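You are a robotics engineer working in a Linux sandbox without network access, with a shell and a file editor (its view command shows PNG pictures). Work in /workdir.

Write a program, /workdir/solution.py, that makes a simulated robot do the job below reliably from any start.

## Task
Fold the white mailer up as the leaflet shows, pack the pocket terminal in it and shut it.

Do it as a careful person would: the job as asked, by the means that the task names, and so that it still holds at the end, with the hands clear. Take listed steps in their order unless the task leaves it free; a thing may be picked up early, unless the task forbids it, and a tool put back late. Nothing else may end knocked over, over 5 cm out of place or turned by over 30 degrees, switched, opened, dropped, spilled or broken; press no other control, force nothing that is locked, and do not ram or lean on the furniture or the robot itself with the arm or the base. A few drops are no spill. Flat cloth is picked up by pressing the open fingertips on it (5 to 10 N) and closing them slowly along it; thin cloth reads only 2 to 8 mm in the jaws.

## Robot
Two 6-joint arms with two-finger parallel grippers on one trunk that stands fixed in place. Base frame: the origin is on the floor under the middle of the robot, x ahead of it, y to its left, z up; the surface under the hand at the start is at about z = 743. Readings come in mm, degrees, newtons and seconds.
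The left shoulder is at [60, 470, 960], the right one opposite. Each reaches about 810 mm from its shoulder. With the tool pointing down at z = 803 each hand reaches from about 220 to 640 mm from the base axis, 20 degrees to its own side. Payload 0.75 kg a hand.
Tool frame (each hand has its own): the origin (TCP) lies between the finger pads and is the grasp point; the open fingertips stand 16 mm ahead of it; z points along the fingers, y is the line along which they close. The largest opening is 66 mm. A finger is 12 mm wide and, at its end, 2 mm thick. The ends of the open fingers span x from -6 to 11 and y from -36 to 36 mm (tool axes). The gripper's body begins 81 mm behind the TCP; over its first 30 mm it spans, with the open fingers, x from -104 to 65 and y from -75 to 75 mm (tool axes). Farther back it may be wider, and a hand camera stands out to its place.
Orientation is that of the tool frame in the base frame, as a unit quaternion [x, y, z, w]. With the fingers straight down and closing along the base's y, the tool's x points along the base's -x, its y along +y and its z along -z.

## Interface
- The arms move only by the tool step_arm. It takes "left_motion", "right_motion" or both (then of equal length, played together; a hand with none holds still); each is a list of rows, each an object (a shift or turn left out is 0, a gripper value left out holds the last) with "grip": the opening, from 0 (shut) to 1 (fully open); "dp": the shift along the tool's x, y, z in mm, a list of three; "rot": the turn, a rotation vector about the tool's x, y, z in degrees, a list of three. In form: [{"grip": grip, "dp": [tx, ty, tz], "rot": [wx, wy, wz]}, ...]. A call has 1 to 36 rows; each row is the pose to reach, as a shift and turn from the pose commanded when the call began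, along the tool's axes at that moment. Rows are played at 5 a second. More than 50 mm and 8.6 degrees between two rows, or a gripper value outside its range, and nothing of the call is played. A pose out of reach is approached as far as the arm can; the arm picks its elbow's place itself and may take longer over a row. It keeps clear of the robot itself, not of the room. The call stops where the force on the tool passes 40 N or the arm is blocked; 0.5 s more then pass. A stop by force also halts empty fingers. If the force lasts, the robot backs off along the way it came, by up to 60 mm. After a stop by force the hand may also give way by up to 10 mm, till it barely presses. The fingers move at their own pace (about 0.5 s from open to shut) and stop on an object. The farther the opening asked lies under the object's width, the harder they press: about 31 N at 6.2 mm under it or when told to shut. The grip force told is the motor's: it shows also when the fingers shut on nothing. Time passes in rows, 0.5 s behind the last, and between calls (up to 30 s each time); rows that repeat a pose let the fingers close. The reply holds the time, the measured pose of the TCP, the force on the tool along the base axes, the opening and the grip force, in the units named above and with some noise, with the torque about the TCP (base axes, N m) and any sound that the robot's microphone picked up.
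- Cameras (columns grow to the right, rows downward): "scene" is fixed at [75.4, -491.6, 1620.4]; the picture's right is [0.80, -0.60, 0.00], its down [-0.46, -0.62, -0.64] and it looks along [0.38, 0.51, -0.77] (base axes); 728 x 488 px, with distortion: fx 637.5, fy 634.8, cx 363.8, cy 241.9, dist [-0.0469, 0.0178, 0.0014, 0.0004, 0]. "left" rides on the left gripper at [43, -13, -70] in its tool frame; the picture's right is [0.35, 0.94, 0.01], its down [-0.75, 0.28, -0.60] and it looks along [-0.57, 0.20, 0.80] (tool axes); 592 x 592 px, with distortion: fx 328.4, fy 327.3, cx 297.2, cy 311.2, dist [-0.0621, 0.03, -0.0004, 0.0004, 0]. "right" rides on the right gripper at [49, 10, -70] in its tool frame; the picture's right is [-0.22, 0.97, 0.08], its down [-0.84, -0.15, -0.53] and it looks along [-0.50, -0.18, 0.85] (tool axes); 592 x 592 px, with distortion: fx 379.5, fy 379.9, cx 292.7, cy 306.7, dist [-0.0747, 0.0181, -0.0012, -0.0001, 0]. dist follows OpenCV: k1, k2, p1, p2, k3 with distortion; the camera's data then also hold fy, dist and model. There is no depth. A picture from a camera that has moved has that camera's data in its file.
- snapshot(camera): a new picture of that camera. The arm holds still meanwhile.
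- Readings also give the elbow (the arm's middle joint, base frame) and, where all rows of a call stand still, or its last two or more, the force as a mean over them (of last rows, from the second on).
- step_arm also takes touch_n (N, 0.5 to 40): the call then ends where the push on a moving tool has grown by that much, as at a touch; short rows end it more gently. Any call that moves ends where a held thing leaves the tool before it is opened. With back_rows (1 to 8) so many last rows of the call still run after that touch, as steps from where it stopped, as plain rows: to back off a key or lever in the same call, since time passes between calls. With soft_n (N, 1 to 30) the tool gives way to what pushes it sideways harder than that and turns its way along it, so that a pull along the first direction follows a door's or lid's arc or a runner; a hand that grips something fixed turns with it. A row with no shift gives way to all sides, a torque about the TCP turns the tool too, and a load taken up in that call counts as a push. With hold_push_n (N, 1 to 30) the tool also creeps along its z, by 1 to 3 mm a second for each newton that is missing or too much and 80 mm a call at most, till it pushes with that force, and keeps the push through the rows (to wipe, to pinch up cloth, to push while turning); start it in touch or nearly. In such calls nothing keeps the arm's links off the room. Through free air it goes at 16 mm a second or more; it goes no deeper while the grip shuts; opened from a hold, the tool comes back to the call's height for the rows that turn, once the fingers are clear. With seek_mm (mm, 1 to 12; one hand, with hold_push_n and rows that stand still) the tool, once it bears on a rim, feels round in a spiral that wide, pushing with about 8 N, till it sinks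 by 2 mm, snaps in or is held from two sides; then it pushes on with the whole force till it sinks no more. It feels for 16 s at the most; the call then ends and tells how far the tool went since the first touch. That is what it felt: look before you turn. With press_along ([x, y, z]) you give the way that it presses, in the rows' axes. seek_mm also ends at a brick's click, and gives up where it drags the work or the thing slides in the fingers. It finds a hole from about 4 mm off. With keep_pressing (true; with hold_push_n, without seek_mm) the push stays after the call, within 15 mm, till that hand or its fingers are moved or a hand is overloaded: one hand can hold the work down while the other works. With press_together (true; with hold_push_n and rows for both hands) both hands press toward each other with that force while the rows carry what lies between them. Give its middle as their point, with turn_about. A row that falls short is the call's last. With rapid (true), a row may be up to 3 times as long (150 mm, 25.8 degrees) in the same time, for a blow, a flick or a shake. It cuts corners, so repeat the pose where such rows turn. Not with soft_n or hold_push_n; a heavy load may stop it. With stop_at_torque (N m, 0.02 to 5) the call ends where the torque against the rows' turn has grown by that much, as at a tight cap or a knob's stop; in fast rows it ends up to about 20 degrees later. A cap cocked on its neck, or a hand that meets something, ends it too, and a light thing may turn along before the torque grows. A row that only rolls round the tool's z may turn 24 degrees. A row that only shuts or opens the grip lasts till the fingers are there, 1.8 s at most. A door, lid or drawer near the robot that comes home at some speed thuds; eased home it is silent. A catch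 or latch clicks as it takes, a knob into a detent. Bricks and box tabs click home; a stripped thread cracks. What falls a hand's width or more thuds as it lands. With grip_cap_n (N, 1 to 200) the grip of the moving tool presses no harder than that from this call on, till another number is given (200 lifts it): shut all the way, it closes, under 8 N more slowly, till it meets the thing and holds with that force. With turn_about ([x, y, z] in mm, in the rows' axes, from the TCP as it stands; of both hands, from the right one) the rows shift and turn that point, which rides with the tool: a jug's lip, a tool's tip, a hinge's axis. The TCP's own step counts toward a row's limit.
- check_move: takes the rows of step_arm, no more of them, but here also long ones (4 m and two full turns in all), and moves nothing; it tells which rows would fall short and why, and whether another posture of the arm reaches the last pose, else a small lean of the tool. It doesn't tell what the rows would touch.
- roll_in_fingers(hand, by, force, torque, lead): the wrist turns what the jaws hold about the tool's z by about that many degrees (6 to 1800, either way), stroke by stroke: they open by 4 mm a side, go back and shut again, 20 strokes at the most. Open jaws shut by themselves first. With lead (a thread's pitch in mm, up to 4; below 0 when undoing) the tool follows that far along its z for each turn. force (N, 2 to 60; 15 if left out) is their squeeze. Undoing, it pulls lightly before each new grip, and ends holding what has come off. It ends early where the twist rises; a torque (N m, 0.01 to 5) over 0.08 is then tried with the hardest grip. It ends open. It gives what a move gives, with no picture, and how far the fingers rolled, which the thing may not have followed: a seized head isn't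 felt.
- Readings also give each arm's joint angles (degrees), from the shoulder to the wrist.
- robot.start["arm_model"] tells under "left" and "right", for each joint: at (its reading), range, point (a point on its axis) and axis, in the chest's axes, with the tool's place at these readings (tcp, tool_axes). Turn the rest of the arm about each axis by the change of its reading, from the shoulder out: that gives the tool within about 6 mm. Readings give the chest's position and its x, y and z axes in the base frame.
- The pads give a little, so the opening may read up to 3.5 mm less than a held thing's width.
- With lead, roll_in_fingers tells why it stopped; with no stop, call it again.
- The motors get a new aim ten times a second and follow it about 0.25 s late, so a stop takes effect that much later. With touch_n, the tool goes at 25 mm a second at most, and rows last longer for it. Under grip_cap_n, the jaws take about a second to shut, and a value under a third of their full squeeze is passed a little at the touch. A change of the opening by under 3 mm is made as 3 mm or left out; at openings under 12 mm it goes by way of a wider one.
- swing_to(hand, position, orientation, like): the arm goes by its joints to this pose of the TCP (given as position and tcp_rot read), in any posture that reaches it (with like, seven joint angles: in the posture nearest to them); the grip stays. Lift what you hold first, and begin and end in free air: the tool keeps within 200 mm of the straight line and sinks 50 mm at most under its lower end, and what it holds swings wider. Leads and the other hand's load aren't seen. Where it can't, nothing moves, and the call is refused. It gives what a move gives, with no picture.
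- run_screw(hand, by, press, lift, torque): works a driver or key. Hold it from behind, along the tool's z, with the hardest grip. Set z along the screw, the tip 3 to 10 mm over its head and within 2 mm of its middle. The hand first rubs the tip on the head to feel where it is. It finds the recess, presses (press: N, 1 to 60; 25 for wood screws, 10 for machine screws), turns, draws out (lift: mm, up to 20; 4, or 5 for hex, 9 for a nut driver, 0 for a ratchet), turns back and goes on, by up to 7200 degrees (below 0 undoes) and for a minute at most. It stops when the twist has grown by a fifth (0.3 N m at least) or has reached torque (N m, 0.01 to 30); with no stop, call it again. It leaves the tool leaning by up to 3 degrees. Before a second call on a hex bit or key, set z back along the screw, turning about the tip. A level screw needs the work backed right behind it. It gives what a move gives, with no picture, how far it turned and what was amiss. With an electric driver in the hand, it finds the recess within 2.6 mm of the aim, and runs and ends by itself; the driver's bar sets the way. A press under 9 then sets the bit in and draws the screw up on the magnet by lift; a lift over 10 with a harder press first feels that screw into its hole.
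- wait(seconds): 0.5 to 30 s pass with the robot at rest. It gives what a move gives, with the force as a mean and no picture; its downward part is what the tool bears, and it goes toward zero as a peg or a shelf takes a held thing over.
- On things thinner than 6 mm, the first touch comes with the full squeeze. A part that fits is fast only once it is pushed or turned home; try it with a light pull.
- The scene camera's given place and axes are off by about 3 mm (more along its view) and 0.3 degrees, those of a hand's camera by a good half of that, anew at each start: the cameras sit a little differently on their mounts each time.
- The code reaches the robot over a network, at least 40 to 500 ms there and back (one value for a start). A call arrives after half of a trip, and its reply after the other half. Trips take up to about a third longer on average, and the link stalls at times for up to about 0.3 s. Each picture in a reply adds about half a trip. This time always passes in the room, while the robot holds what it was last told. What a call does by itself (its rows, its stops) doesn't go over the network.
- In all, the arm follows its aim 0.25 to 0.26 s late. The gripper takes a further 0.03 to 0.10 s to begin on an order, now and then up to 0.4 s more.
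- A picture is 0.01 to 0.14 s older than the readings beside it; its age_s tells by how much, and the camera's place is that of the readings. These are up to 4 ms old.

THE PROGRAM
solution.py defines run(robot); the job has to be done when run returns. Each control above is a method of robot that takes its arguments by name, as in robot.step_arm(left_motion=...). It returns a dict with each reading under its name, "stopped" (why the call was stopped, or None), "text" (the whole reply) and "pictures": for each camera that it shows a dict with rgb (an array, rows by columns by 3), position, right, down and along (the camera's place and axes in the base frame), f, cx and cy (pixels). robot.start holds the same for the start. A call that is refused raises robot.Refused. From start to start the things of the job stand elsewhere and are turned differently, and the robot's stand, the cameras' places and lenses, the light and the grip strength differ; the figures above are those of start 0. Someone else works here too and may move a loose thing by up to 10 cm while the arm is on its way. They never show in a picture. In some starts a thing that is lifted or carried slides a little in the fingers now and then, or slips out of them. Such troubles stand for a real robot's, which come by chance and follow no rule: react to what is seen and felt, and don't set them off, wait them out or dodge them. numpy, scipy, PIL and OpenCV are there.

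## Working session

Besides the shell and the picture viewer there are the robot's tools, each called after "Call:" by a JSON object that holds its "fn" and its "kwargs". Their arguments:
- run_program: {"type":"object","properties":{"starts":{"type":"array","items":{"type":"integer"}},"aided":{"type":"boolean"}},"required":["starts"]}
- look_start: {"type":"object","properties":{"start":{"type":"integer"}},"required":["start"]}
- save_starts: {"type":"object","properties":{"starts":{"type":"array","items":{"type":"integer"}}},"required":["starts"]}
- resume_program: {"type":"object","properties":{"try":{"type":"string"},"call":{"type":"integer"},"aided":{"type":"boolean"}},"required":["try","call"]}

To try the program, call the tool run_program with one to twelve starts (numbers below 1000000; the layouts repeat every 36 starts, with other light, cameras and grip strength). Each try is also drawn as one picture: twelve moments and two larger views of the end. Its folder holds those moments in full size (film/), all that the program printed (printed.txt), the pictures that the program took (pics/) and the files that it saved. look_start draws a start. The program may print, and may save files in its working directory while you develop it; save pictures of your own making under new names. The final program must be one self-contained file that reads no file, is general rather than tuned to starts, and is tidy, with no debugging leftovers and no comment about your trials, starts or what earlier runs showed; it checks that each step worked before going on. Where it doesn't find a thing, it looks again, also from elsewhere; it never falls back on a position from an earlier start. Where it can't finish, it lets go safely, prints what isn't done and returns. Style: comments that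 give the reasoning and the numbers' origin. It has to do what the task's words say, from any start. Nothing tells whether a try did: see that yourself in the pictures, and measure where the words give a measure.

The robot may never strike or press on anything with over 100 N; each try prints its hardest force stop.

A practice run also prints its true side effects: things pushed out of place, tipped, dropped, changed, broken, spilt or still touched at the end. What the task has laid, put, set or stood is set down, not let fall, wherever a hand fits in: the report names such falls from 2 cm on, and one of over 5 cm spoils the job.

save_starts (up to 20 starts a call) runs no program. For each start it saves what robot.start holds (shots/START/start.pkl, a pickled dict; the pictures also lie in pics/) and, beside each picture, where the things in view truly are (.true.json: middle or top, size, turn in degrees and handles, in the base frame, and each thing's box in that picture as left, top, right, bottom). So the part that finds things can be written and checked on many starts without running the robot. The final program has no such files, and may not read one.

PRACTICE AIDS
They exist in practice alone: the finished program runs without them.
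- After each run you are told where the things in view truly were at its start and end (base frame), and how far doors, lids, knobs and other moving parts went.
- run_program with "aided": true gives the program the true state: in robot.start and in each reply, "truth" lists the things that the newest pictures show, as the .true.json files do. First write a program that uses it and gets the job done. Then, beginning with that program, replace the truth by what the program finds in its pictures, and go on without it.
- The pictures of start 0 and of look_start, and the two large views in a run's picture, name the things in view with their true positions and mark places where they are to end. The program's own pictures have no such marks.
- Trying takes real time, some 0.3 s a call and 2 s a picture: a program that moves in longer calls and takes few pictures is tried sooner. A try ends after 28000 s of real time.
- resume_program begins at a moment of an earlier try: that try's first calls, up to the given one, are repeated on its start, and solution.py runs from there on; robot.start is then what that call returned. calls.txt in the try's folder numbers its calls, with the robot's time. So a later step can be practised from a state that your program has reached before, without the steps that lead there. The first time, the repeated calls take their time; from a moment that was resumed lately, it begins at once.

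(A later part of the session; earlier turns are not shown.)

```bash
cd /workdir && ls && ls src dev && wc -l src/* dev/*.py
```

```text
dev
pics
runs
shots
solution.py
src
start0
dev:
arm.py
b.py
cal1.py
cal2.py
core.py
e1.py
e2.py
e3.py
e4.py
e5.py
f1.py
flat.py
g.py
geo.py
h.py
keep.pkl
kin.py
lg.py
lib0.py
mk.py
mont.py
old
s.py
stiff.py
t.py
tail.py
top.py
u.py
v.py
x.py
y.py

src:
a_base.py
b_mailer.py
c_vision.py
e_job.py
  348 src/a_base.py
  141 src/b_mailer.py
  184 src/c_vision.py
   25 src/e_job.py
   16 dev/arm.py
    9 dev/b.py
   32 dev/cal1.py
   25 dev/cal2.py
  155 dev/core.py
   20 dev/e1.py
   18 dev/e2.py
   19 dev/e3.py
   25 dev/e4.py
    8 dev/e5.py
   15 dev/f1.py
   53 dev/flat.py
   87 dev/g.py
   67 dev/geo.py
   57 dev/h.py
   10 dev/kin.py
   11 dev/lg.py
   48 dev/lib0.py
    8 dev/mk.py
   16 dev/mont.py
   16 dev/s.py
   19 dev/stiff.py
   16 dev/t.py
   52 dev/tail.py
   19 dev/top.py
   20 dev/u.py
   15 dev/v.py
    5 dev/x.py
   12 dev/y.py
 1571 total
```

```bash
cd /workdir && cat src/a_base.py
```

```text
"""Fold the white mailer as its leaflet shows, pack the pocket terminal and shut the lid.

Units are mm, degrees and newtons. Most places are given in the mailer's frame: the origin is on
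the table under the middle of its floor, x runs to the right along it, y towards the lid, z up.
"""
from collections import namedtuple

import cv2
import numpy as np
from scipy.ndimage import map_coordinates
from scipy.optimize import least_squares
from scipy.spatial.transform import Rotation

LEFT, RIGHT = -1, 1  # a hand, and the sign of the mailer's x on that hand's side
FRONT, BACK = -1, 1  # a long wall, and the sign of the mailer's y there
SIDES = (LEFT, RIGHT)


class Setback(Exception):
    """A step went wrong in a way that a new look and a new attempt may mend."""


# ---------------------------------------------------------------------------------- geometry

def vec(*values):
    return np.array(values, float)


def unit(v):
    return np.asarray(v, float) / np.linalg.norm(v)


def cos(angle):
    return np.cos(np.radians(angle))


def sin(angle):
    return np.sin(np.radians(angle))


def atan2(y, x):
    return np.degrees(np.arctan2(y, x))


def acos(x):
    return np.degrees(np.arccos(np.clip(x, -1, 1)))


def wrap(angle):
    return (angle + 180) % 360 - 180


def rot(x=0., y=0., z=0.):
    """The rotation matrix of a rotation vector."""
    return cv2.Rodrigues(np.radians(vec(x, y, z)))[0]


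def rotvec(matrix):
    return np.degrees(Rotation.from_matrix(matrix[:3, :3]).as_rotvec())


def pose(turn=np.eye(3), place=(0, 0, 0)):
    frame = np.eye(4)
    frame[:3, :3], frame[:3, 3] = turn, place
    return frame


def shift(*place):
    return pose(place=place)


def planar(x, y, yaw, z=0.):
    return pose(rot(z=yaw), (x, y, z))


def nudge(six):
    """The pose of a rotation vector and a shift; difference() is its inverse."""
    return pose(rot(*six[:3]), six[3:])


def difference(a, b):
    step = inverse(a) @ b
    return np.r_[rotvec(step), step[:3, 3]]


def inverse(frame):
    return pose(frame[:3, :3].T, -frame[:3, :3].T @ frame[:3, 3])


def apply(frame, points):
    return np.asarray(points, float) @ frame[:3, :3].T + frame[:3, 3]


def lean(angle, towards=0.):
    """The direction from fingertips to wrist of a hand that leans towards an azimuth."""
    return vec(sin(angle) * cos(towards), sin(angle) * sin(towards), cos(angle))


# -------------------------------------------------------------------------------------- arms

# A place for a hand: the pose of the point midway between its fingertips (base frame), the
# opening in mm, the force that it is to exert, and the least number of rows to get there.
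Aim = namedtuple('Aim', 'pose opening force rows')

OPEN = 66.
TIP = shift(3, 0, 16)  # from the TCP to the middle of the fingertips


def moved(aim, x=0., y=0., z=0., **changes):
    """The same aim without force, shifted along the base axes."""
    return aim._replace(**{'pose': shift(x, y, z) @ aim.pose, 'force': np.zeros(3), 'rows': 1,
                           **changes})


class Arm:
    """One arm's kinematics, the errors of its readings, and the give of its joints."""

    # Link lengths, as they follow from arm_model.
    ELBOW, FOREARM, HAND = vec(59.55, 0, 300), 300., 199.75
    LOWEST, HIGHEST = vec(-175, -104, 14, -175, -105, -175), vec(175, 70, 178, 175, 126, 175)
    PARKED = vec(0, -12, 108)  # waist, shoulder and elbow that hold the hand high at its own side
    # A joint comes to rest short of its order by DEADBAND degrees, sags by SAG degrees for each
    # N m of the arm's own weight, and gives SOFTNESS degrees for each N m from outside.
    DEADBAND = vec(.3, .68, .5, .2, .2, .35)
    SAG = vec(0, .14, .14, .1, .1, 0)
    SOFTNESS = vec(.55, .19, .25, .8, .5, 1.3)
    # Likely sizes of what the readings miss: the six joints' zeros, their bending for each N m,
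    # and the turn and shift of the camera on its mount.
    ERROR_SIZE = vec(1, 1, 1, 3, 3, 3, .001, .1, .1, .3, .3, .001, .2, .2, .2, 1.5, 1.5, 1.5)

    def __init__(self, side, start):
        self.name = 'left' if side == LEFT else 'right'
        self.shoulder = vec(60, -470 * side, 960)
        self.signs = vec(side, 1, 1, side, 1, side)  # the left arm's readings are mirrored
        self.error = np.zeros(18)
        self.read(start)
        self.forget_orders()

    def read(self, reply):
        def reading(key):
            return np.array(reply[f'{self.name}_{key}'], float)
        tool = pose(Rotation.from_quat(reading('tcp_rot')).as_matrix(), reading('position'))
        self.q = self.solve(tool, np.delete(reading('joint angles'), 2) * self.signs)
        self.force = reading('contact_force')
        self.width, self.squeeze = float(reading('width')), float(reading('grasp_force'))

    def forget_orders(self, opening=OPEN):
        """At the start and after a stop, the robot takes the measured pose as the ordered one."""
        self.order, self.planned = self.tool(self.q), self.q
        self.sense, self.lag = np.zeros(6), np.zeros(6)
        self.aim = Aim(self.tip(), opening, np.zeros(3), 1)

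    def chain(self, q):
        """The TCP's pose, and a point and the direction of each joint's axis."""
        waist = rot(z=q[0])
        fore = waist @ rot(y=q[1] + q[2])
        rolled = fore @ rot(z=q[3])
        hand = rolled @ rot(y=q[4]) @ rot(z=q[5])
        elbow = self.shoulder + waist @ rot(y=q[1]) @ self.ELBOW
        wrist = elbow + fore[:, 2] * self.FOREARM
        return (pose(hand, wrist + hand[:, 2] * self.HAND),
                np.array([self.shoulder, self.shoulder, elbow, wrist, wrist, wrist]),
                np.array([waist[:, 2], waist[:, 1], waist[:, 1], fore[:, 2], rolled[:, 1],
                          hand[:, 2]]))

    def tool(self, q):
        return self.chain(q)[0]

    def solve(self, tool, near=None):
        """The joint angles for a TCP pose; of the wrist's two postures, the one nearer `near`."""
        x, y, z = tool[:3, 3] - tool[:3, 2] * self.HAND - self.shoulder
        span, upper = np.linalg.norm([x, y, z]), np.linalg.norm(self.ELBOW)
        crank = atan2(self.ELBOW[0], self.ELBOW[2])
        waist = atan2(y, x)
        lift = (atan2(np.hypot(x, y), z) - crank
                - acos((upper ** 2 + span ** 2 - self.FOREARM ** 2) / (2 * upper * span)))
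        elbow = 180 + crank - acos((upper ** 2 + self.FOREARM ** 2 - span ** 2)
                                   / (2 * upper * self.FOREARM))
        m = (rot(z=waist) @ rot(y=lift + elbow)).T @ tool[:3, :3]
        q = vec(waist, lift, elbow, atan2(m[1, 2], m[0, 2]), acos(m[2, 2]),
                atan2(m[2, 1], -m[2, 0]))
        if near is None:
            return q
        return min(q, self.flipped(q), key=lambda option: abs(wrap(option - near)).sum())

    @staticmethod
    def flipped(q):
        return wrap(q * [1, 1, 1, 1, -1, 1] + [0, 0, 0, 180, 0, 180])

    def weight(self, q):
        """The torques (N m) of the upper arm, the forearm and the hand, about 0.8 kg each."""
        tool, points, axes = self.chain(q)
        torque = np.zeros(6)
        for joints, mass, middle in ((2, .8, points[1] * .3 + points[2] * .7),
                                     (3, .75, points[2] * .4 + points[3] * .6),
                                     (6, .8, apply(tool, (0, 0, -130)))):
            arm = middle - points[:joints]
            torque[:joints] -= (axes[:joints, 0] * arm[:, 1] - axes[:joints, 1] * arm[:, 0]) * mass
        return torque * 9.81e-3

    def true_tool(self, q, error=None):
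        error = self.error if error is None else error
        return self.tool(q + error[:6] + error[6:12] * self.weight(q))

    def tip(self):
        return self.true_tool(self.q) @ TIP

    def joints(self, tip, near=None):
        """What the joints have to read for the fingertips to be truly at this pose."""
        q = self.solve(tip @ inverse(TIP), near)
        return q - self.error[:6] - self.error[6:12] * self.weight(q)

    def allows(self, q, margin=1.):
        return bool(np.all(q > self.LOWEST + margin) and np.all(q < self.HIGHEST - margin))

    def order_for(self, aim, q):
        """The pose to order so that the soft joints end at q and exert the aim's force."""
        self.sense = np.clip(self.sense + (q - self.planned) / .12, -1, 1)
        self.planned = q
        tool, points, axes = self.chain(q)
        load = np.cross(axes, (tool @ TIP)[:3, 3] - points) @ aim.force / 1000
        return self.tool(q + self.DEADBAND * self.sense - self.SAG * self.weight(q)
                         + self.SOFTNESS * load + self.lag)

    def route(self, last, q, aims):
        """Straight pieces from one aim through others, in rows of at most 40 mm and 8 degrees."""
        rows = []
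        for aim in aims:
            step = difference(last.pose, aim.pose)
            count = int(np.ceil(max(aim.rows, np.linalg.norm(step[:3]) / 8,
                                    np.linalg.norm(step[3:]) / 40)))
            for share in np.arange(1, count + 1) / count:
                row = Aim(last.pose @ nudge(step * share), aim.opening,
                          last.force + (aim.force - last.force) * share, 1)
                q = self.joints(row.pose, q)
                rows.append((row, q))
            last = aim
        return rows

    def posture(self, aims, margin=3.):
        """The joint angles at the first aim from which all the others are in reach, or None."""
        upright = self.joints(aims[0].pose)
        for q in (upright, self.joints(aims[0].pose, self.flipped(upright))):
            if all(self.allows(row, margin) for _, row in self.route(aims[0], q, aims)):
                return q
        return None


class Rig:
    """The robot's controls, in terms of aims."""

    def __init__(self, robot):
        self.robot = robot
        self.arms = {side: Arm(side, robot.start) for side in SIDES}
        self.heard = ''

    def call(self, control, **arguments):
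        try:
            reply = getattr(self.robot, control)(**arguments)
        except self.robot.Refused as refusal:
            raise Setback(f'{control} was refused: {refusal}')
        if 'left_position' in reply:
            self.heard = reply['text']
            for arm in self.arms.values():
                arm.read(reply)
        return reply

    def turn_joints(self, arm, q):
        aim = Aim(arm.true_tool(q) @ TIP, arm.aim.opening, np.zeros(3), 1)
        order = arm.order_for(aim, q)
        reply = self.call('swing_to', hand=arm.name, position=order[:3, 3].tolist(),
                          orientation=Rotation.from_matrix(order[:3, :3]).as_quat().tolist(),
                          like=np.insert(q * arm.signs, 2, 0).tolist())
        arm.order, arm.aim = order, aim
        self.heed_stop(reply, [arm])

    def park(self, side):
        arm = self.arms[side]
        if abs(arm.planned[:3] - arm.PARKED).max() > 1:
            self.turn_joints(arm, np.r_[arm.PARKED, arm.planned[3:]])

    def swing(self, side, *aims):
        """Go by the joints to the first aim, in a posture that also serves for the others."""
        arm = self.arms[side]
        q = arm.posture(aims)
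        if q is None:
            raise Setback(f'a place is out of the {arm.name} arm\'s reach')
        if abs(q - arm.planned)[3:].max() > 70:  # the hand swings wide, so turn it out of the way
            self.park(side)
            self.turn_joints(arm, np.r_[arm.PARKED, q[3:]])
        self.turn_joints(arm, q)

    def move(self, side, *aims, **options):
        self.move_both({side: aims}, **options)

    def follow(self, side, *aims):
        """Go from aim to aim against an unknown load, making up for what the joints give."""
        arm = self.arms[side]
        try:
            for aim in aims:
                self.move(side, aim)
                arm.lag = np.clip(arm.lag + .7 * (arm.planned - arm.q), -3, 3)
        finally:
            arm.lag = np.zeros(6)

    def move_both(self, aims, **options):
        """Play each named hand's aims; the hands start together."""
        routes = {arm: arm.route(arm.aim, arm.planned, aims[side])
                  for side, arm in self.arms.items() if side in aims}
        if not all(arm.allows(q) for arm, route in routes.items() for _, q in route):
            raise Setback('a place is out of reach')
        orders = {arm: [arm.order] + [arm.order_for(*row) for row in route]
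                  for arm, route in routes.items()}
        # The allowances for friction and force lengthen a row, so split any that passes the
        # robot's limit of 50 mm and 8.6 degrees.
        rows = {arm: [] for arm in routes}
        for k in range(max(map(len, routes.values()))):
            pieces = {}
            for arm, route in routes.items():
                begin, end = orders[arm][min(k, len(route))], orders[arm][min(k + 1, len(route))]
                pieces[arm] = begin, difference(begin, end), route[min(k, len(route) - 1)][0]
            count = 1 + int(max(max(np.linalg.norm(step[:3]) / 8.5, np.linalg.norm(step[3:]) / 49)
                                for _, step, _ in pieces.values()))
            for arm, (begin, step, aim) in pieces.items():
                rows[arm] += [(begin @ nudge(step * (j + 1) / count), aim) for j in range(count)]
        for first in range(0, max(map(len, rows.values())), 36):
            motions = {}
            for arm in rows:
                part = rows[arm][first:first + 36]
                steps = [(difference(arm.order, order), aim) for order, aim in part]
                motions[arm.name + '_motion'] = [
                    {'rot': step[:3].tolist(), 'dp': step[3:].tolist(),
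                     'grip': float(aim.opening / OPEN)} for step, aim in steps]
                arm.order, arm.aim = part[-1]
            self.heed_stop(self.call('step_arm', **motions, **options), rows)

    @staticmethod
    def heed_stop(reply, arms):
        if reply['stopped'] or 'out of reach' in reply['text']:
            for arm in arms:
                arm.forget_orders(arm.aim.opening)
            raise Setback(f'the arm was stopped: {reply["stopped"] or "out of reach"}')

    def picture(self, side=None):
        """A new view from a hand's camera, or from the scene's."""
        arm = self.arms.get(side)
        name = arm.name if arm else 'scene'
        return View(self.call('snapshot', camera=name)['pictures'][name], arm)
```

```bash
cd /workdir && cat src/b_mailer.py src/c_vision.py src/e_job.py
```

```text
# -------------------------------------------------------------------------------- the mailer

CARD = 1.6  # the board's thickness

# A panel of the blank: its parent, and its convex outline, of which the first edge is the crease.
Panel = namedtuple('Panel', 'parent outline')


def cut_blank():
    """The blank's panels, parents first; the sizes are measured on pictures of it."""
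    def across(*half):
        return np.array([(-half[0][0], half[0][1]), *half, *[(-x, y) for x, y in half[:0:-1]]])

    panels = {'floor': Panel(None, across((95.8, -56), (95.8, 56))),
              ('wall', FRONT): Panel('floor', across((93.4, -56), (93.4, -107.5))),
              ('wall', BACK): Panel('floor', across((93.4, 56), (93.4, 108.1))),
              'lid': Panel(('wall', BACK), across((87.6, 108.1), (87.6, 217.7))),
              'flap': Panel('lid', across((83.5, 217.7), (83.5, 243), (81.8, 251.4), (77, 258.5),
                                          (70, 263.3), (61.5, 265)))}
    ear = [(93.4, 106.5), (93.4, 58), (142, 58), (145.4, 62), (145.4, 91), (122, 104.5)]
    for side in SIDES:
        for name, parent, outline in (
                ('outer', 'floor', [(95.8, 57), (95.8, -57), (147.8, -57), (147.8, 57)]),
                ('top', ('outer', side), [(147.8, 54), (147.8, -54), (152.6, -54), (152.6, 54)]),
                ('inner', ('top', side), [(152.6, 54), (152.6, -54), (203.5, -51), (203.5, 51)]),
                ('wing', 'lid', [(87.6, 213.4), (87.6, 110.5), (100, 113.5), (112, 124),
                                 (123, 139), (132, 156), (132, 197.3)])):
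            panels[name, side] = Panel(parent, np.array(outline) * [side, 1])
        for end in (FRONT, BACK):
            panels['ear', side, end] = Panel(('wall', end), np.array(ear) * [side, end])
    return panels


PANELS = cut_blank()
NAMES = list(PANELS)


def borders(outline):
    """For each edge (a, b, c) such that a x + b y + c is the distance outside of it."""
    along = np.roll(outline, -1, 0) - outline
    normal = along[:, ::-1] * [1, -1] / np.linalg.norm(along, axis=1)[:, None]
    normal *= np.sign(normal[0] @ (outline[0] - outline.mean(0)))
    return np.c_[normal, -(normal * outline).sum(1)]


BORDERS = [borders(panel.outline) for panel in PANELS.values()]


def outside(index, points):
    """How far points of the flat blank lie outside of one panel; below 0 is inside."""
    return (points[..., :2] @ BORDERS[index][:, :2].T + BORDERS[index][:, 2]).max(-1)


def off_blank(points):
    return np.min([outside(index, points) for index in range(len(NAMES))], axis=0)


def grid(xs, ys, z=0.):
    x, y = np.meshgrid(xs, ys)
    return np.stack([x, y, np.full(x.shape, float(z))], -1)


def sample_edges(spacing=5):
    """Points on all cut edges and creases: place, outward normal, panel, and if it is a crease."""
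    rows = []
    for index, panel in enumerate(PANELS.values()):
        children = [k for k, other in enumerate(PANELS.values()) if other.parent == NAMES[index]]
        for edge, (a, b) in enumerate(zip(panel.outline, np.roll(panel.outline, -1, 0))):
            count = max(1, round(np.linalg.norm(b - a) / spacing))
            for point in a + np.outer((np.arange(count) + .5) / count, b - a):
                thumb_notch = abs(point[0]) < 11 and point[1] < -100
                tab = abs(point[0]) > 203 and abs(abs(point[1]) - 30) < 11
                if not (thumb_notch or tab or any(outside(k, point) < .1 for k in children)):
                    rows.append([*point, CARD / 2, *BORDERS[index][edge, :2], 0, index, edge == 0])
    rows = np.array(rows)
    return rows[:, :3], rows[:, 3:6], rows[:, 6].astype(int), rows[:, 7] > 0


def sample_faces(spacing=14):
    """Points spread over the panels, and the panel of each."""
    points = grid(np.arange(-196, 197, spacing), np.arange(-100, 262, spacing), CARD).reshape(-1, 3)
    depth = np.array([outside(index, points) for index in range(len(NAMES))])
    inside = depth.min(0) < -2
    return points[inside], depth.argmin(0)[inside]


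EDGE, EDGE_NORMAL, EDGE_PANEL, EDGE_IS_CREASE = sample_edges()
FACE, FACE_PANEL = sample_faces()
RIM = off_blank(EDGE + 5 * EDGE_NORMAL) > 3  # the flat blank's edges that have table beside them


class Mailer:
    """Where the mailer lies, and how far each crease is folded."""

    def __init__(self, place, table):
        self.place = vec(*place)  # x, y and yaw in the base frame
        self.table = table
        self.fold = dict.fromkeys(NAMES[1:], 0.)

    @property
    def frame(self):
        return planar(*self.place, self.table)

    def panel_frames(self, fold=None):
        """For each panel, the map from the flat blank to its folded place in the mailer's frame."""
        fold, frames = {**self.fold, **(fold or {})}, {'floor': np.eye(4)}
        for index, name in enumerate(NAMES[1:], 1):
            a, b, _ = BORDERS[index][0]
            turn, pivot = rot(-b * fold[name], a * fold[name]), vec(*PANELS[name].outline[0], CARD / 2)
            frames[name] = frames[PANELS[name].parent] @ pose(turn, pivot - turn @ pivot)
        return np.array(list(frames.values()))

    def point(self, name, flat, fold=None):
        """Where a point of the flat blank is, once its panel is folded."""
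        return apply(self.panel_frames(fold)[NAMES.index(name)], flat)


def folded(frames, points, panels):
    return np.einsum('nij,nj->ni', frames[panels, :3, :3], points) + frames[panels, :3, 3]


def placed(places, points, z=0.):
    """The mailer's points in the base frame, for each of many places (x, y, yaw) at once."""
    x, y, yaw = np.atleast_2d(places).T[..., None]
    return np.stack(np.broadcast_arrays(x + cos(yaw) * points[..., 0] - sin(yaw) * points[..., 1],
                                        y + sin(yaw) * points[..., 0] + cos(yaw) * points[..., 1],
                                        z + points[..., 2]), -1)


def unhidden(frames, points, eye):
    """Which points no panel hides from the eye; all is in the mailer's frame."""
    seen = np.ones(len(points), bool)
    for index, frame in enumerate(frames):
        back = inverse(frame)
        near, far = apply(back, eye) - [0, 0, CARD / 2], apply(back, points) - [0, 0, CARD / 2]
        behind = far[:, 2] * np.sign(near[2]) < -1
        crossing = near + (far[behind] - near) * (near[2] / (near[2] - far[behind, 2]))[:, None]
        seen[behind] &= outside(index, crossing) > 0
    return seen


# ------------------------------------------------------------------------------------ vision

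class View:
    """One picture with its camera, and its pixels sorted into card, table and dark things."""

    def __init__(self, picture, arm=None):
        self.lens, self.arm = picture, arm
        axes = np.array([picture['right'], picture['down'], picture['along']], float).T
        self.told = pose(Rotation.from_matrix(axes).as_matrix(), picture['position'])
        if arm:
            self.q = arm.q
            self.mount = inverse(arm.tool(arm.q)) @ self.told
        # White things are always in view, and they are the reddest: they set exposure and cast.
        rgb = cv2.GaussianBlur(np.asarray(picture['rgb'], np.float32), (0, 0), .8)
        red = rgb[..., 0]
        self.rgb = rgb / np.median(rgb[red >= np.percentile(red, 90)], axis=0)
        self.red = self.rgb[..., 0]
        # The table is green to blue, the robot nearly black.
        self.table = self.rgb[..., 1:].max(-1) * .85 - self.red > .07
        self.card = (self.red > .45) & ~self.table
        dark = (~self.card & ~self.table).astype(np.uint8)
        self.dark = cv2.dilate(cv2.erode(dark, disc(3)), disc(7)) > 0
        self.evidence = self.card.astype(np.float32) - self.table

    def camera(self, error=None):
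        """The camera's true pose, given the errors of its arm's readings."""
        if not self.arm:
            return self.told
        error = self.arm.error if error is None else error
        return self.arm.true_tool(self.q, error) @ self.mount @ nudge(error[12:])

    def pixels(self, points, camera=None):
        """Columns and rows of points; those beside or behind the lens get a pixel far outside."""
        local = apply(inverse(self.camera() if camera is None else camera), points)
        depth = np.maximum(local[..., 2], 1)
        x, y = local[..., 0] / depth, local[..., 1] / depth
        k1, k2, p1, p2, k3 = self.lens['dist']
        r = x * x + y * y
        radial = 1 + r * (k1 + r * (k2 + r * k3))
        column = self.lens['f'] * (x * radial + 2 * p1 * x * y + p2 * (r + 2 * x * x))
        row = self.lens['fy'] * (y * radial + p1 * (r + 2 * y * y) + 2 * p2 * x * y)
        pixels = np.stack([column + self.lens['cx'], row + self.lens['cy']], -1)
        return np.where(((r < 2.5) & (depth > 1))[..., None], pixels, -999.)

    def from_above(self, image, points):
        """An image of this view, resampled on a grid of points; it is 0 where it has none."""
        return cv2.remap(image.astype(np.float32), self.pixels(points).astype(np.float32), None,
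                         cv2.INTER_LINEAR)


def disc(radius):
    return cv2.getStructuringElement(cv2.MORPH_ELLIPSE, (2 * radius + 1, 2 * radius + 1))


def lookup(image, pixels, beyond=0):
    column, row = np.rint(pixels[..., 0]).astype(int), np.rint(pixels[..., 1]).astype(int)
    inside = (column >= 0) & (row >= 0) & (column < image.shape[1]) & (row < image.shape[0])
    return np.where(inside, image[row * inside, column * inside], beyond)


def best_match(image, points, template, yaws, method):
    """Slide a template, drawn by template(yaw), over a picture from above: score, x, y, yaw."""
    best = (-np.inf, 0, 0, 0)
    for yaw in yaws:
        drawn = template(yaw).astype(np.float32)
        _, score, _, (column, row) = cv2.minMaxLoc(cv2.matchTemplate(image, drawn, method))
        best = max(best, (score, *points[row + len(drawn) // 2, column + len(drawn) // 2, :2], yaw))
    return best[0], vec(*best[1:])


def spot_blank(view, table):
    """Roughly where the flat blank lies in one view, and the share of it that fits there."""
    around = grid(np.arange(-300, 301, 6), np.arange(-300, 301, 6))

    def template(yaw):  # card inside the outline, and table in a band around it
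        distance = off_blank(around @ rot(z=yaw))
        inside, band = distance < 0, (distance > 0) & (distance < 25)
        return (inside / inside.sum() - band / band.sum()) / 2

    points = grid(np.arange(-150, 1000, 6), np.arange(-700, 850, 6), table)
    return best_match(view.from_above(view.evidence, points), points, template,
                      range(-180, 180, 5), cv2.TM_CCORR)


# A camera's pose in the flat blank's frame, with the matrix that turns an error of that pose into
# standard deviations; `rest` numbers the place where the blank lay.
Sighting = namedtuple('Sighting', 'view camera whitener rest')


def sight_blank(view, camera, rest):
    """Fit a camera's pose to the flat blank's rim, beginning at a guess; None if it won't fit."""
    rim, outward = EDGE[RIM] + [0, 0, CARD / 2], EDGE_NORMAL[RIM]
    for reach in (40, 24, 12, 6, 3, 3):  # pixels searched to either side of the expected edge
        pixels = view.pixels(rim, camera)
        along = view.pixels(rim + np.cross(outward, (0, 0, 1)), camera) - pixels
        normal = along[:, ::-1] * [1, -1] / (np.linalg.norm(along, axis=1)[:, None] + 1e-9)
        offsets = np.arange(-reach - 1, reach + 1.1, .5)
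        line = pixels[:, None] + normal[:, None] * offsets[:, None]
        red = map_coordinates(view.red, [line[..., 1], line[..., 0]], order=1, cval=np.nan)
        fall = np.nan_to_num(red[:, :-2] - red[:, 2:])
        fall *= lookup(view.table, line[:, 1:-1] + 5 * normal[:, None])
        peak = np.clip(fall.argmax(1), 1, fall.shape[1] - 2)
        before, at, after = (fall[np.arange(len(peak)), peak + k] for k in (-1, 0, 1))
        between = np.clip((before - after) / (before - 2 * at + after - 1e-9) / 2, -1, 1)
        edge = pixels + normal * (offsets[peak + 1] + between / 2)[:, None]
        found = (at > .06) & ~lookup(view.dark, edge, True)
        if found.sum() < 50:
            return None

        def misses(six):
            miss = view.pixels(rim[found], camera @ nudge(six)) - edge[found]
            return np.r_[(miss * normal[found]).sum(1), six * .002 * reach]
        fit = least_squares(misses, np.zeros(6), loss='cauchy', f_scale=reach / 6)
        camera = camera @ nudge(fit.x)
    if (abs(fit.fun) < 1).sum() < .6 * (~lookup(view.dark, pixels, True)).sum():
        return None
    # Half a pixel for the edges, plus the play of the joints that no calibration takes out.
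    spread = np.linalg.inv(fit.jac.T @ fit.jac) * .5 ** 2 + np.diag([.1 ** 2] * 3 + [.4 ** 2] * 3)
    return Sighting(view, camera, np.linalg.inv(np.linalg.cholesky(spread)), rest)


def calibrate(arms, sightings, table):
    """Fit the arms' errors to all sightings; gives the blank's last place and the table's height.

    The readings are off by several degrees, which is 10 to 20 mm at the fingertips. The blank is
    a large flat target of known shape, so a few views in different postures bring that to 1 mm.
    """
    places = {}
    for sighting in sightings:
        frame = sighting.view.camera() @ inverse(sighting.camera)
        places[sighting.rest] = (frame[0, 3], frame[1, 3], atan2(frame[1, 0], frame[0, 0]))

    def misses(values):
        errors = dict(zip(arms, values[:36].reshape(2, 18)))
        blanks = {rest: planar(*place, values[36])
                  for rest, place in zip(places, values[37:].reshape(-1, 3))}
        return np.concatenate(
            [error / Arm.ERROR_SIZE for error in errors.values()]
            + [s.whitener @ difference(blanks[s.rest] @ s.camera, s.view.camera(errors[s.view.arm]))
               for s in sightings])

    guess = np.concatenate([arm.error for arm in arms] + [[table]] + list(places.values()))
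    values = least_squares(misses, guess, x_scale='jac', ftol=1e-3).x
    for arm, error in zip(arms, values[:36].reshape(2, 18)):
        arm.error = error
    return values[-3:], values[36]


TERMINAL = vec(140, 58, 27)  # length, width, height


def terminal_face(points):
    """The terminal's face as brightness: white with a dark screen and five rows of three keys."""
    def block(x, y, half_x, half_y):
        return np.clip(.5 - np.maximum(abs(x) - half_x, abs(y) - half_y) / 2, 0, 1)
    x, y = points[..., 0], points[..., 1]
    row, column = np.clip(np.rint((x + 34.7) / 12.15), -2, 2), np.clip(np.rint(y / 15.5), -1, 1)
    return (.4 + .6 * block(x, y, *TERMINAL[:2] / 2) - .85 * block(x - 27, y, 27, 23.5)
            - .7 * block(x + 34.7 - 12.15 * row, y - 15.5 * column, 4.3, 6.5))


def spot_terminal(view, top):
    """How well the terminal's face matches at that height (1 at best), and its x, y and yaw."""
    grey = view.rgb.min(-1)

    def search(xs, ys, yaws):
        cell = xs[1] - xs[0]
        span = np.arange(-78, 78.1, cell)
        points, around = grid(xs, ys, top), grid(span, span)
        image = view.from_above(grey - .4, points)
        power = cv2.boxFilter(image * image, -1, (int(90 / cell),) * 2)

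        def template(yaw):  # only the face itself counts, whatever lies beside it
            local = around @ rot(z=yaw)
            inside = (abs(local[..., :2]) < TERMINAL[:2] / 2).all(-1)
            face = (terminal_face(local) - terminal_face(local)[inside].mean()) * inside
            return face / (face ** 2).sum()
        return best_match(image, points, template, yaws, cv2.TM_CCORR)

    _, (x, y, yaw) = search(np.arange(100, 850, 2.), np.arange(-650, 450, 2.), range(-180, 180, 5))
    span = np.arange(-84, 84.1, .5)
    return search(x + span, y + span, yaw + np.arange(-4, 4.1))


# --------------------------------------------------------------------------------------- job

class Job:
    def __init__(self, robot):
        self.rig = Rig(robot)
        self.arms, self.move = self.rig.arms, self.rig.move
        self.mailer = None

    def aim(self, side, at, wrist, camera, opening=OPEN, finger=None, force=(0, 0, 0), rows=1):
        """An aim in the mailer's frame, as written for the right hand; the left one mirrors it.

        `wrist` and `camera` are the directions in which these stand from the fingertips. With
        `finger`, `at` is meant for the pad of the finger that stands in that direction.
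        """
        mirror = vec(side, 1, 1)
        z, camera = -unit(wrist) * mirror, vec(*camera) * mirror
        x = unit(camera - (camera @ z) * z)
        y, at = np.cross(z, x), vec(*at) * mirror
        if finger is not None:
            at -= y * np.sign(y @ (finger * mirror)) * opening / 2
        frame = self.mailer.frame
        return Aim(frame @ pose(np.array([x, y, z]).T, at), opening,
                   frame[:3, :3] @ (force * mirror), rows)
```

```bash
cd /workdir && cat dev/h.py dev/tail.py dev/b.py dev/x.py
```

```text
def setup0(j):
    fl=[0,.04,-.08,-.15,-.27,0]
    j.arms[-1].error=vec(0.75,-0.68,0.49,-2.84,-0.46,1.47,*fl,*[0]*6);j.arms[1].error=vec(-0.77,-0.23,0.48,0.68,0.79,4.24,*fl,*[0]*6)
    j.mailer=Mailer((321.4,-32.9,-92.02),743)
def off(j,s,a,x=0,y=0,z=0,**k): return moved(a,*j.mailer.frame[:3,:3]@vec(x*s,y,z),**k)
def reloc(j,*cams):
    tr(j,*cams,set=True)
    for n,d in(('left outer wall',-90),('back wall',0)):
        if TRUTH.get(n,{}).get('n',-1)>=len(LOG)-len(cams): a=TRUTH[n]['axis'];j.mailer.place[2]=(j.mailer.place[2]+wrap(atan2(a[1],a[0])+d))/2;break
def lift_ear(j,s,end,push=16):
    e=lambda x,z,F=(0,0,0),rows=1:j.aim(s,(x,76*end,z),lean(6),(0,-1,0),finger=(1,0,0),force=F,rows=rows)
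    j.rig.swing(s,e(190,120))
    j.move(s,e(152,15),e(152,0,(0,0,-4),3),e(145.4,0,(-push,0,-4),3),e(145.4,0,(-push,0,4),5),
      *[e(93.4+52*cos(a),52*sin(a),(-push*.8*cos(a),0,-push*.4*sin(a))) for a in(35,65)],e(140,70,rows=2),e(190,100))
def wallF(th,r,rest=0): return 3.5*max(0,min(.425*th+7.2,th-rest))/r

def hold(j,s,x,y,N,op=30,ln=20):
    h=j.aim(s,(x,y,3),lean(ln),(1,0,0),op,force=(0,0,-N),rows=3)
    j.rig.swing(s,off(j,s,h,max(0,150-x),0,100));j.move(s,moved(h,z=60),moved(h,z=12),moved(h,rows=2),h)
def unhold(j,s):
    a=j.arms[s].aim;j.move(s,moved(a,z=10,rows=2),moved(a,z=65),off(j,s,a,150,0,100))
def spat(j,s,end,th,x,al,be,op=66,r=38,dz=0,rest=0,rows=2,mu=.5):
    R=vec(0,end*cos(th),sin(th));N=vec(0,-end*sin(th),cos(th));X=vec(1,0,0);f=wallF(th,r,rest)*(op>0)
    return j.aim(s,vec(x,56*end,1+dz)+r*R,cos(al)*(cos(be)*X+sin(be)*R)+sin(al)*N,(sin(be)*X-cos(be)*R)*end,op,finger=-N,force=f*(N-mu*X)+vec(0,0,-4)*(op==0),rows=rows)
def raise_wall(j,s,end,to=None):
    S=lambda *a,**k:spat(j,s,end,*a,**k)
    P=((15,85,34,4),(30,82,28,10),(45,80,18,18),(60,80,0,29)) if end==BACK else((15,85,38,3),(30,80,35,10),(45,78,28,20),(60,78,17,32),(76,78,0,45))
    j.rig.swing(s,S(0,190,40,0,r=24,dz=70),*[S(*a) for a in P],S(116,*P[-1][1:],0))
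    j.move(s,S(0,158,40,0,r=24,dz=15),S(0,156,40,0,r=24,dz=4,rows=3),S(0,125,40,0,r=28,dz=3,rows=3));sh(j,s)
    j.move(s,S(1,108,40,0,r=32),S(3,92,38,0,r=35),*[S(*a) for a in P]);sh(j,s);tr(j,s)
    th,x,_,be=P[-1]
    j.move(s,*[S(th,x,0,be,op,rows=1) for op in(55,44,33,22,12)],S(th,x,0,be,0,rows=3));sh(j,s);tr(j,s)
    unhold(j,-s);tr(j,s)
    j.move(s,S(116,x,0,be,0,rows=10));sh(j,s);tr(j,s)
    j.move(s,S(max(th,66),x,0,be,0,rows=6))
    if to is not None:
        j.move(s,moved(j.arms[s].aim,z=5));j.mailer.place=vec(*to);a=S(66,x,0,be,0);j.move(s,moved(a,z=5,rows=6),moved(a,rows=2));sh(j,s);tr(j,s)
    th=max(th,64)
    a=moved(S(th,x,0,be,0),opening=50);j.move(s,a._replace(rows=3),off(j,s,a,85,0,20),off(j,s,a,130,0,80))
def overfold(j,s,end,target,rest):
    A=j.aim
    def at(th,gap=0,x=70,rows=2,f=None):
        r=np.interp(th,(50,75,100,130,160),(52,47,45,44,42))-4*(end==FRONT)
        ln=np.interp(th,(56,90,125,162),(62,60,50,40));az=np.interp(th,(56,90,162),(35,42,50));w=lean(ln,az);c=rot(*(w*-30))@lean(ln+90,az)
        if end==FRONT: ln=np.interp(th,(56,90,162),(55,50,30));az=5;w=lean(ln,az);c=lean(ln+90,az);x=84
        f=wallF(th,r,rest)*(gap==0) if f is None else f;d=3+gap
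        return A(s,(x,end*(56+r*cos(th)+d*sin(th)),r*sin(th)-d*cos(th)),w,c,0,rows=rows,force=(0,-end*f*sin(th),f*cos(th)))
    P=[off(j,s,at(rest,16),120,0,60),off(j,s,at(rest,16),80,0,0),at(rest,16)]
    j.rig.swing(s,*P,at(90),at(target));j.move(s,*P[1:])
    j.move(s,*[at(th) for th in np.linspace(rest,target,7)[1:]]);j.rig.call('wait',seconds=9);sh(j,s);tr(j,'scene')
    j.move(s,at(115),at(90,8),at(75,16),off(j,s,at(75,16),90,0,20),off(j,s,at(75,16),150,0,80))
def ear(j,s,end,top=150):
    ln,az,ca=(55,-25,90) if end==BACK else(52,15,-120);w=lean(ln,az);c=rot(*(w*ca))@lean(ln+90,az);r=36
    at=lambda p,z=30,rows=2:j.aim(s,(93.4+r*cos(p)+4*sin(p),end*(59-r*sin(p)+4*cos(p)),z),w,c,0,rows=rows)
    P=[off(j,s,at(-25),100,0,70),off(j,s,at(-25),45,0,5),at(-25),*[at(p) for p in np.linspace(0,top,8)]]
    j.rig.swing(s,*P);j.move(s,*P[1:]);j.rig.call('wait',seconds=8);sh(j,s);tr(j,'scene',s)
    j.move(s,at(120),at(90),at(65),off(j,s,at(65),50,0,10),off(j,s,at(65),110,0,70))

# ================================================================= dev tail
import pickle, io, time, traceback
np.set_printoptions(precision=1, suppress=True, linewidth=200)
class _P(pickle.Pickler):
    def persistent_id(s,o):
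        if isinstance(o,type) and globals().get(o.__name__) is o and o.__module__==Job.__module__: return o.__name__
        if isinstance(o,View): return 'None'
        if o is _ROBOT[0] and o is not None: return 'ROBOT'
class _U(pickle.Unpickler):
    def persistent_load(s,k): return None if k=='None' else _ROBOT[0] if k=='ROBOT' else globals()[k]
_ROBOT=[None];LOG=[];J=[None];TRUTH={}
def _dumps(o): f=io.BytesIO();_P(f).dump(o);return f.getvalue()
def _loads(b): return _U(io.BytesIO(b)).load()
_call=Rig.call
def _logged(self,control,**a):
    r=_call(self,control,**a);k=dict(r)
    k['pictures']={c:{**p,'rgb':cv2.imencode('.jpg',np.asarray(p['rgb']),[cv2.IMWRITE_JPEG_QUALITY,96,cv2.IMWRITE_JPEG_SAMPLING_FACTOR,cv2.IMWRITE_JPEG_SAMPLING_FACTOR_444])[1]} for c,p in r.get('pictures',{}).items()}
    if k['pictures']:
        for t in r.get('truth',[]): TRUTH[t['name'].replace('white mailer ','')]=dict(t,n=len(LOG))
    LOG.append(dict(control=control,r=k,state=_dumps(J[0]),where=[f.name for f in traceback.extract_stack()[-9:-1]]))
    extra=[l for l in r['text'].split('\n') if not l.startswith(('time_s','left_','right_','chest','taken','stops so far','stopped in','left joints','right joints'))]
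    if extra: print('  !!',len(LOG),extra)
    return r
Rig.call=_logged
def tname(n):
    S={-1:'left',1:'right'};E={-1:'front',1:'back'}
    if n=='lid': return 'lid'
    if n=='flap': return 'tuck flap'
    return {'wall':lambda:E[n[1]]+' wall','outer':lambda:S[n[1]]+' outer wall','top':lambda:S[n[1]]+' wall top','inner':lambda:S[n[1]]+' inner wall','wing':lambda:S[n[1]]+' lid wing','ear':lambda:S[n[1]]+' '+E[n[2]]+' ear'}[n[0]]()
def abbr(n): return ''.join(w[0] for w in tname(n).split()).upper()
def folds(f): return ' '.join(f'{abbr(n)}={a:.0f}' for n,a in f.items() if abs(a)>1.5)
def true_folds(T=TRUTH): return {n:T[tname(n)]['now'] for n in NAMES[1:] if tname(n) in T}
def true_place(T=TRUTH):
    m=T['white mailer'];return vec(*m['centre'][:2],m['yaw'])
def tr(j,*cams,set=False,tag=''):
    n0=len(LOG)
    for c in cams or ('scene',): j.rig.call('snapshot',camera={-1:'left',1:'right'}.get(c,c))
    p=true_place();m=TRUTH['white mailer']
    print(len(LOG),' T',tag,apply(inverse(j.mailer.frame),m['centre']),'%.0f'%wrap(p[2]-j.mailer.place[2]),'tilt',m['tilt'],' '.join(f'{abbr(n)}={a:.0f}'+'?'*(TRUTH[tname(n)]['n']<n0) for n,a in true_folds().items() if abs(a)>1.5))
    if set: j.mailer.place=p;j.mailer.fold.update(true_folds())
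def sh(j,s,tag=''):
    a=j.arms[s];B=inverse(j.mailer.frame)
    print(len(LOG),tag,a.name[0],'aim',(B@a.aim.pose)[:3,3],'err',(B@a.tip())[:3,3]-(B@a.aim.pose)[:3,3],'F',np.round(B[:3,:3]@a.force),'w',a.width)
def run(robot):
    _ROBOT[0]=robot
    J[0]=j=_loads(STATE) if 'STATE' in globals() else Job(robot)
    for t in robot.start.get('truth',[]): TRUTH[t['name'].replace('white mailer ','')]=dict(t,n=-1)
    for a in j.arms.values(): a.__dict__.setdefault('lag',np.zeros(6))
    try: main(j)
    except Exception: print(traceback.format_exc()[-900:])
    finally: pickle.dump(LOG,open('log.pkl','wb'))
# b.py exp [try-prefix log-number]: build solution.py = src + dev tail + experiment;  b.py final: src only
import sys,glob,pickle
s=''.join(open(f).read() for f in sorted(glob.glob('/workdir/src/*.py')))
if sys.argv[1]!='final': s+=open('/workdir/dev/tail.py').read()+''.join(open(f'/workdir/dev/{e}.py').read() for e in sys.argv[1].split('+'))
if len(sys.argv)>2:
    d=sorted(glob.glob(f'/workdir/runs/{sys.argv[2]}*'))[0];log=pickle.load(open(d+'/log.pkl','rb'));k=int(sys.argv[3]) or len(log)
    last=int(open(d+'/calls.txt').read().strip().split('\n')[-1].split()[0])
    s+=f'\nSTATE={log[k-1]["state"]!r}\n';print(d,'call',k+last-len(log))
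open('/workdir/solution.py','w').write(s);compile(s,'s','exec')
def main(j):
    j.move(-1,off(j,-1,j.arms[-1].aim,50,0,60))
    overfold(j,-1,FRONT,144,58)
    ear(j,-1,BACK);ear(j,-1,FRONT);unhold(j,1);reloc(j,'scene',-1,1)
    hold(j,-1,162,0,20,66,25);ear(j,1,BACK);ear(j,1,FRONT);unhold(j,-1);reloc(j,'scene',-1,1)
```

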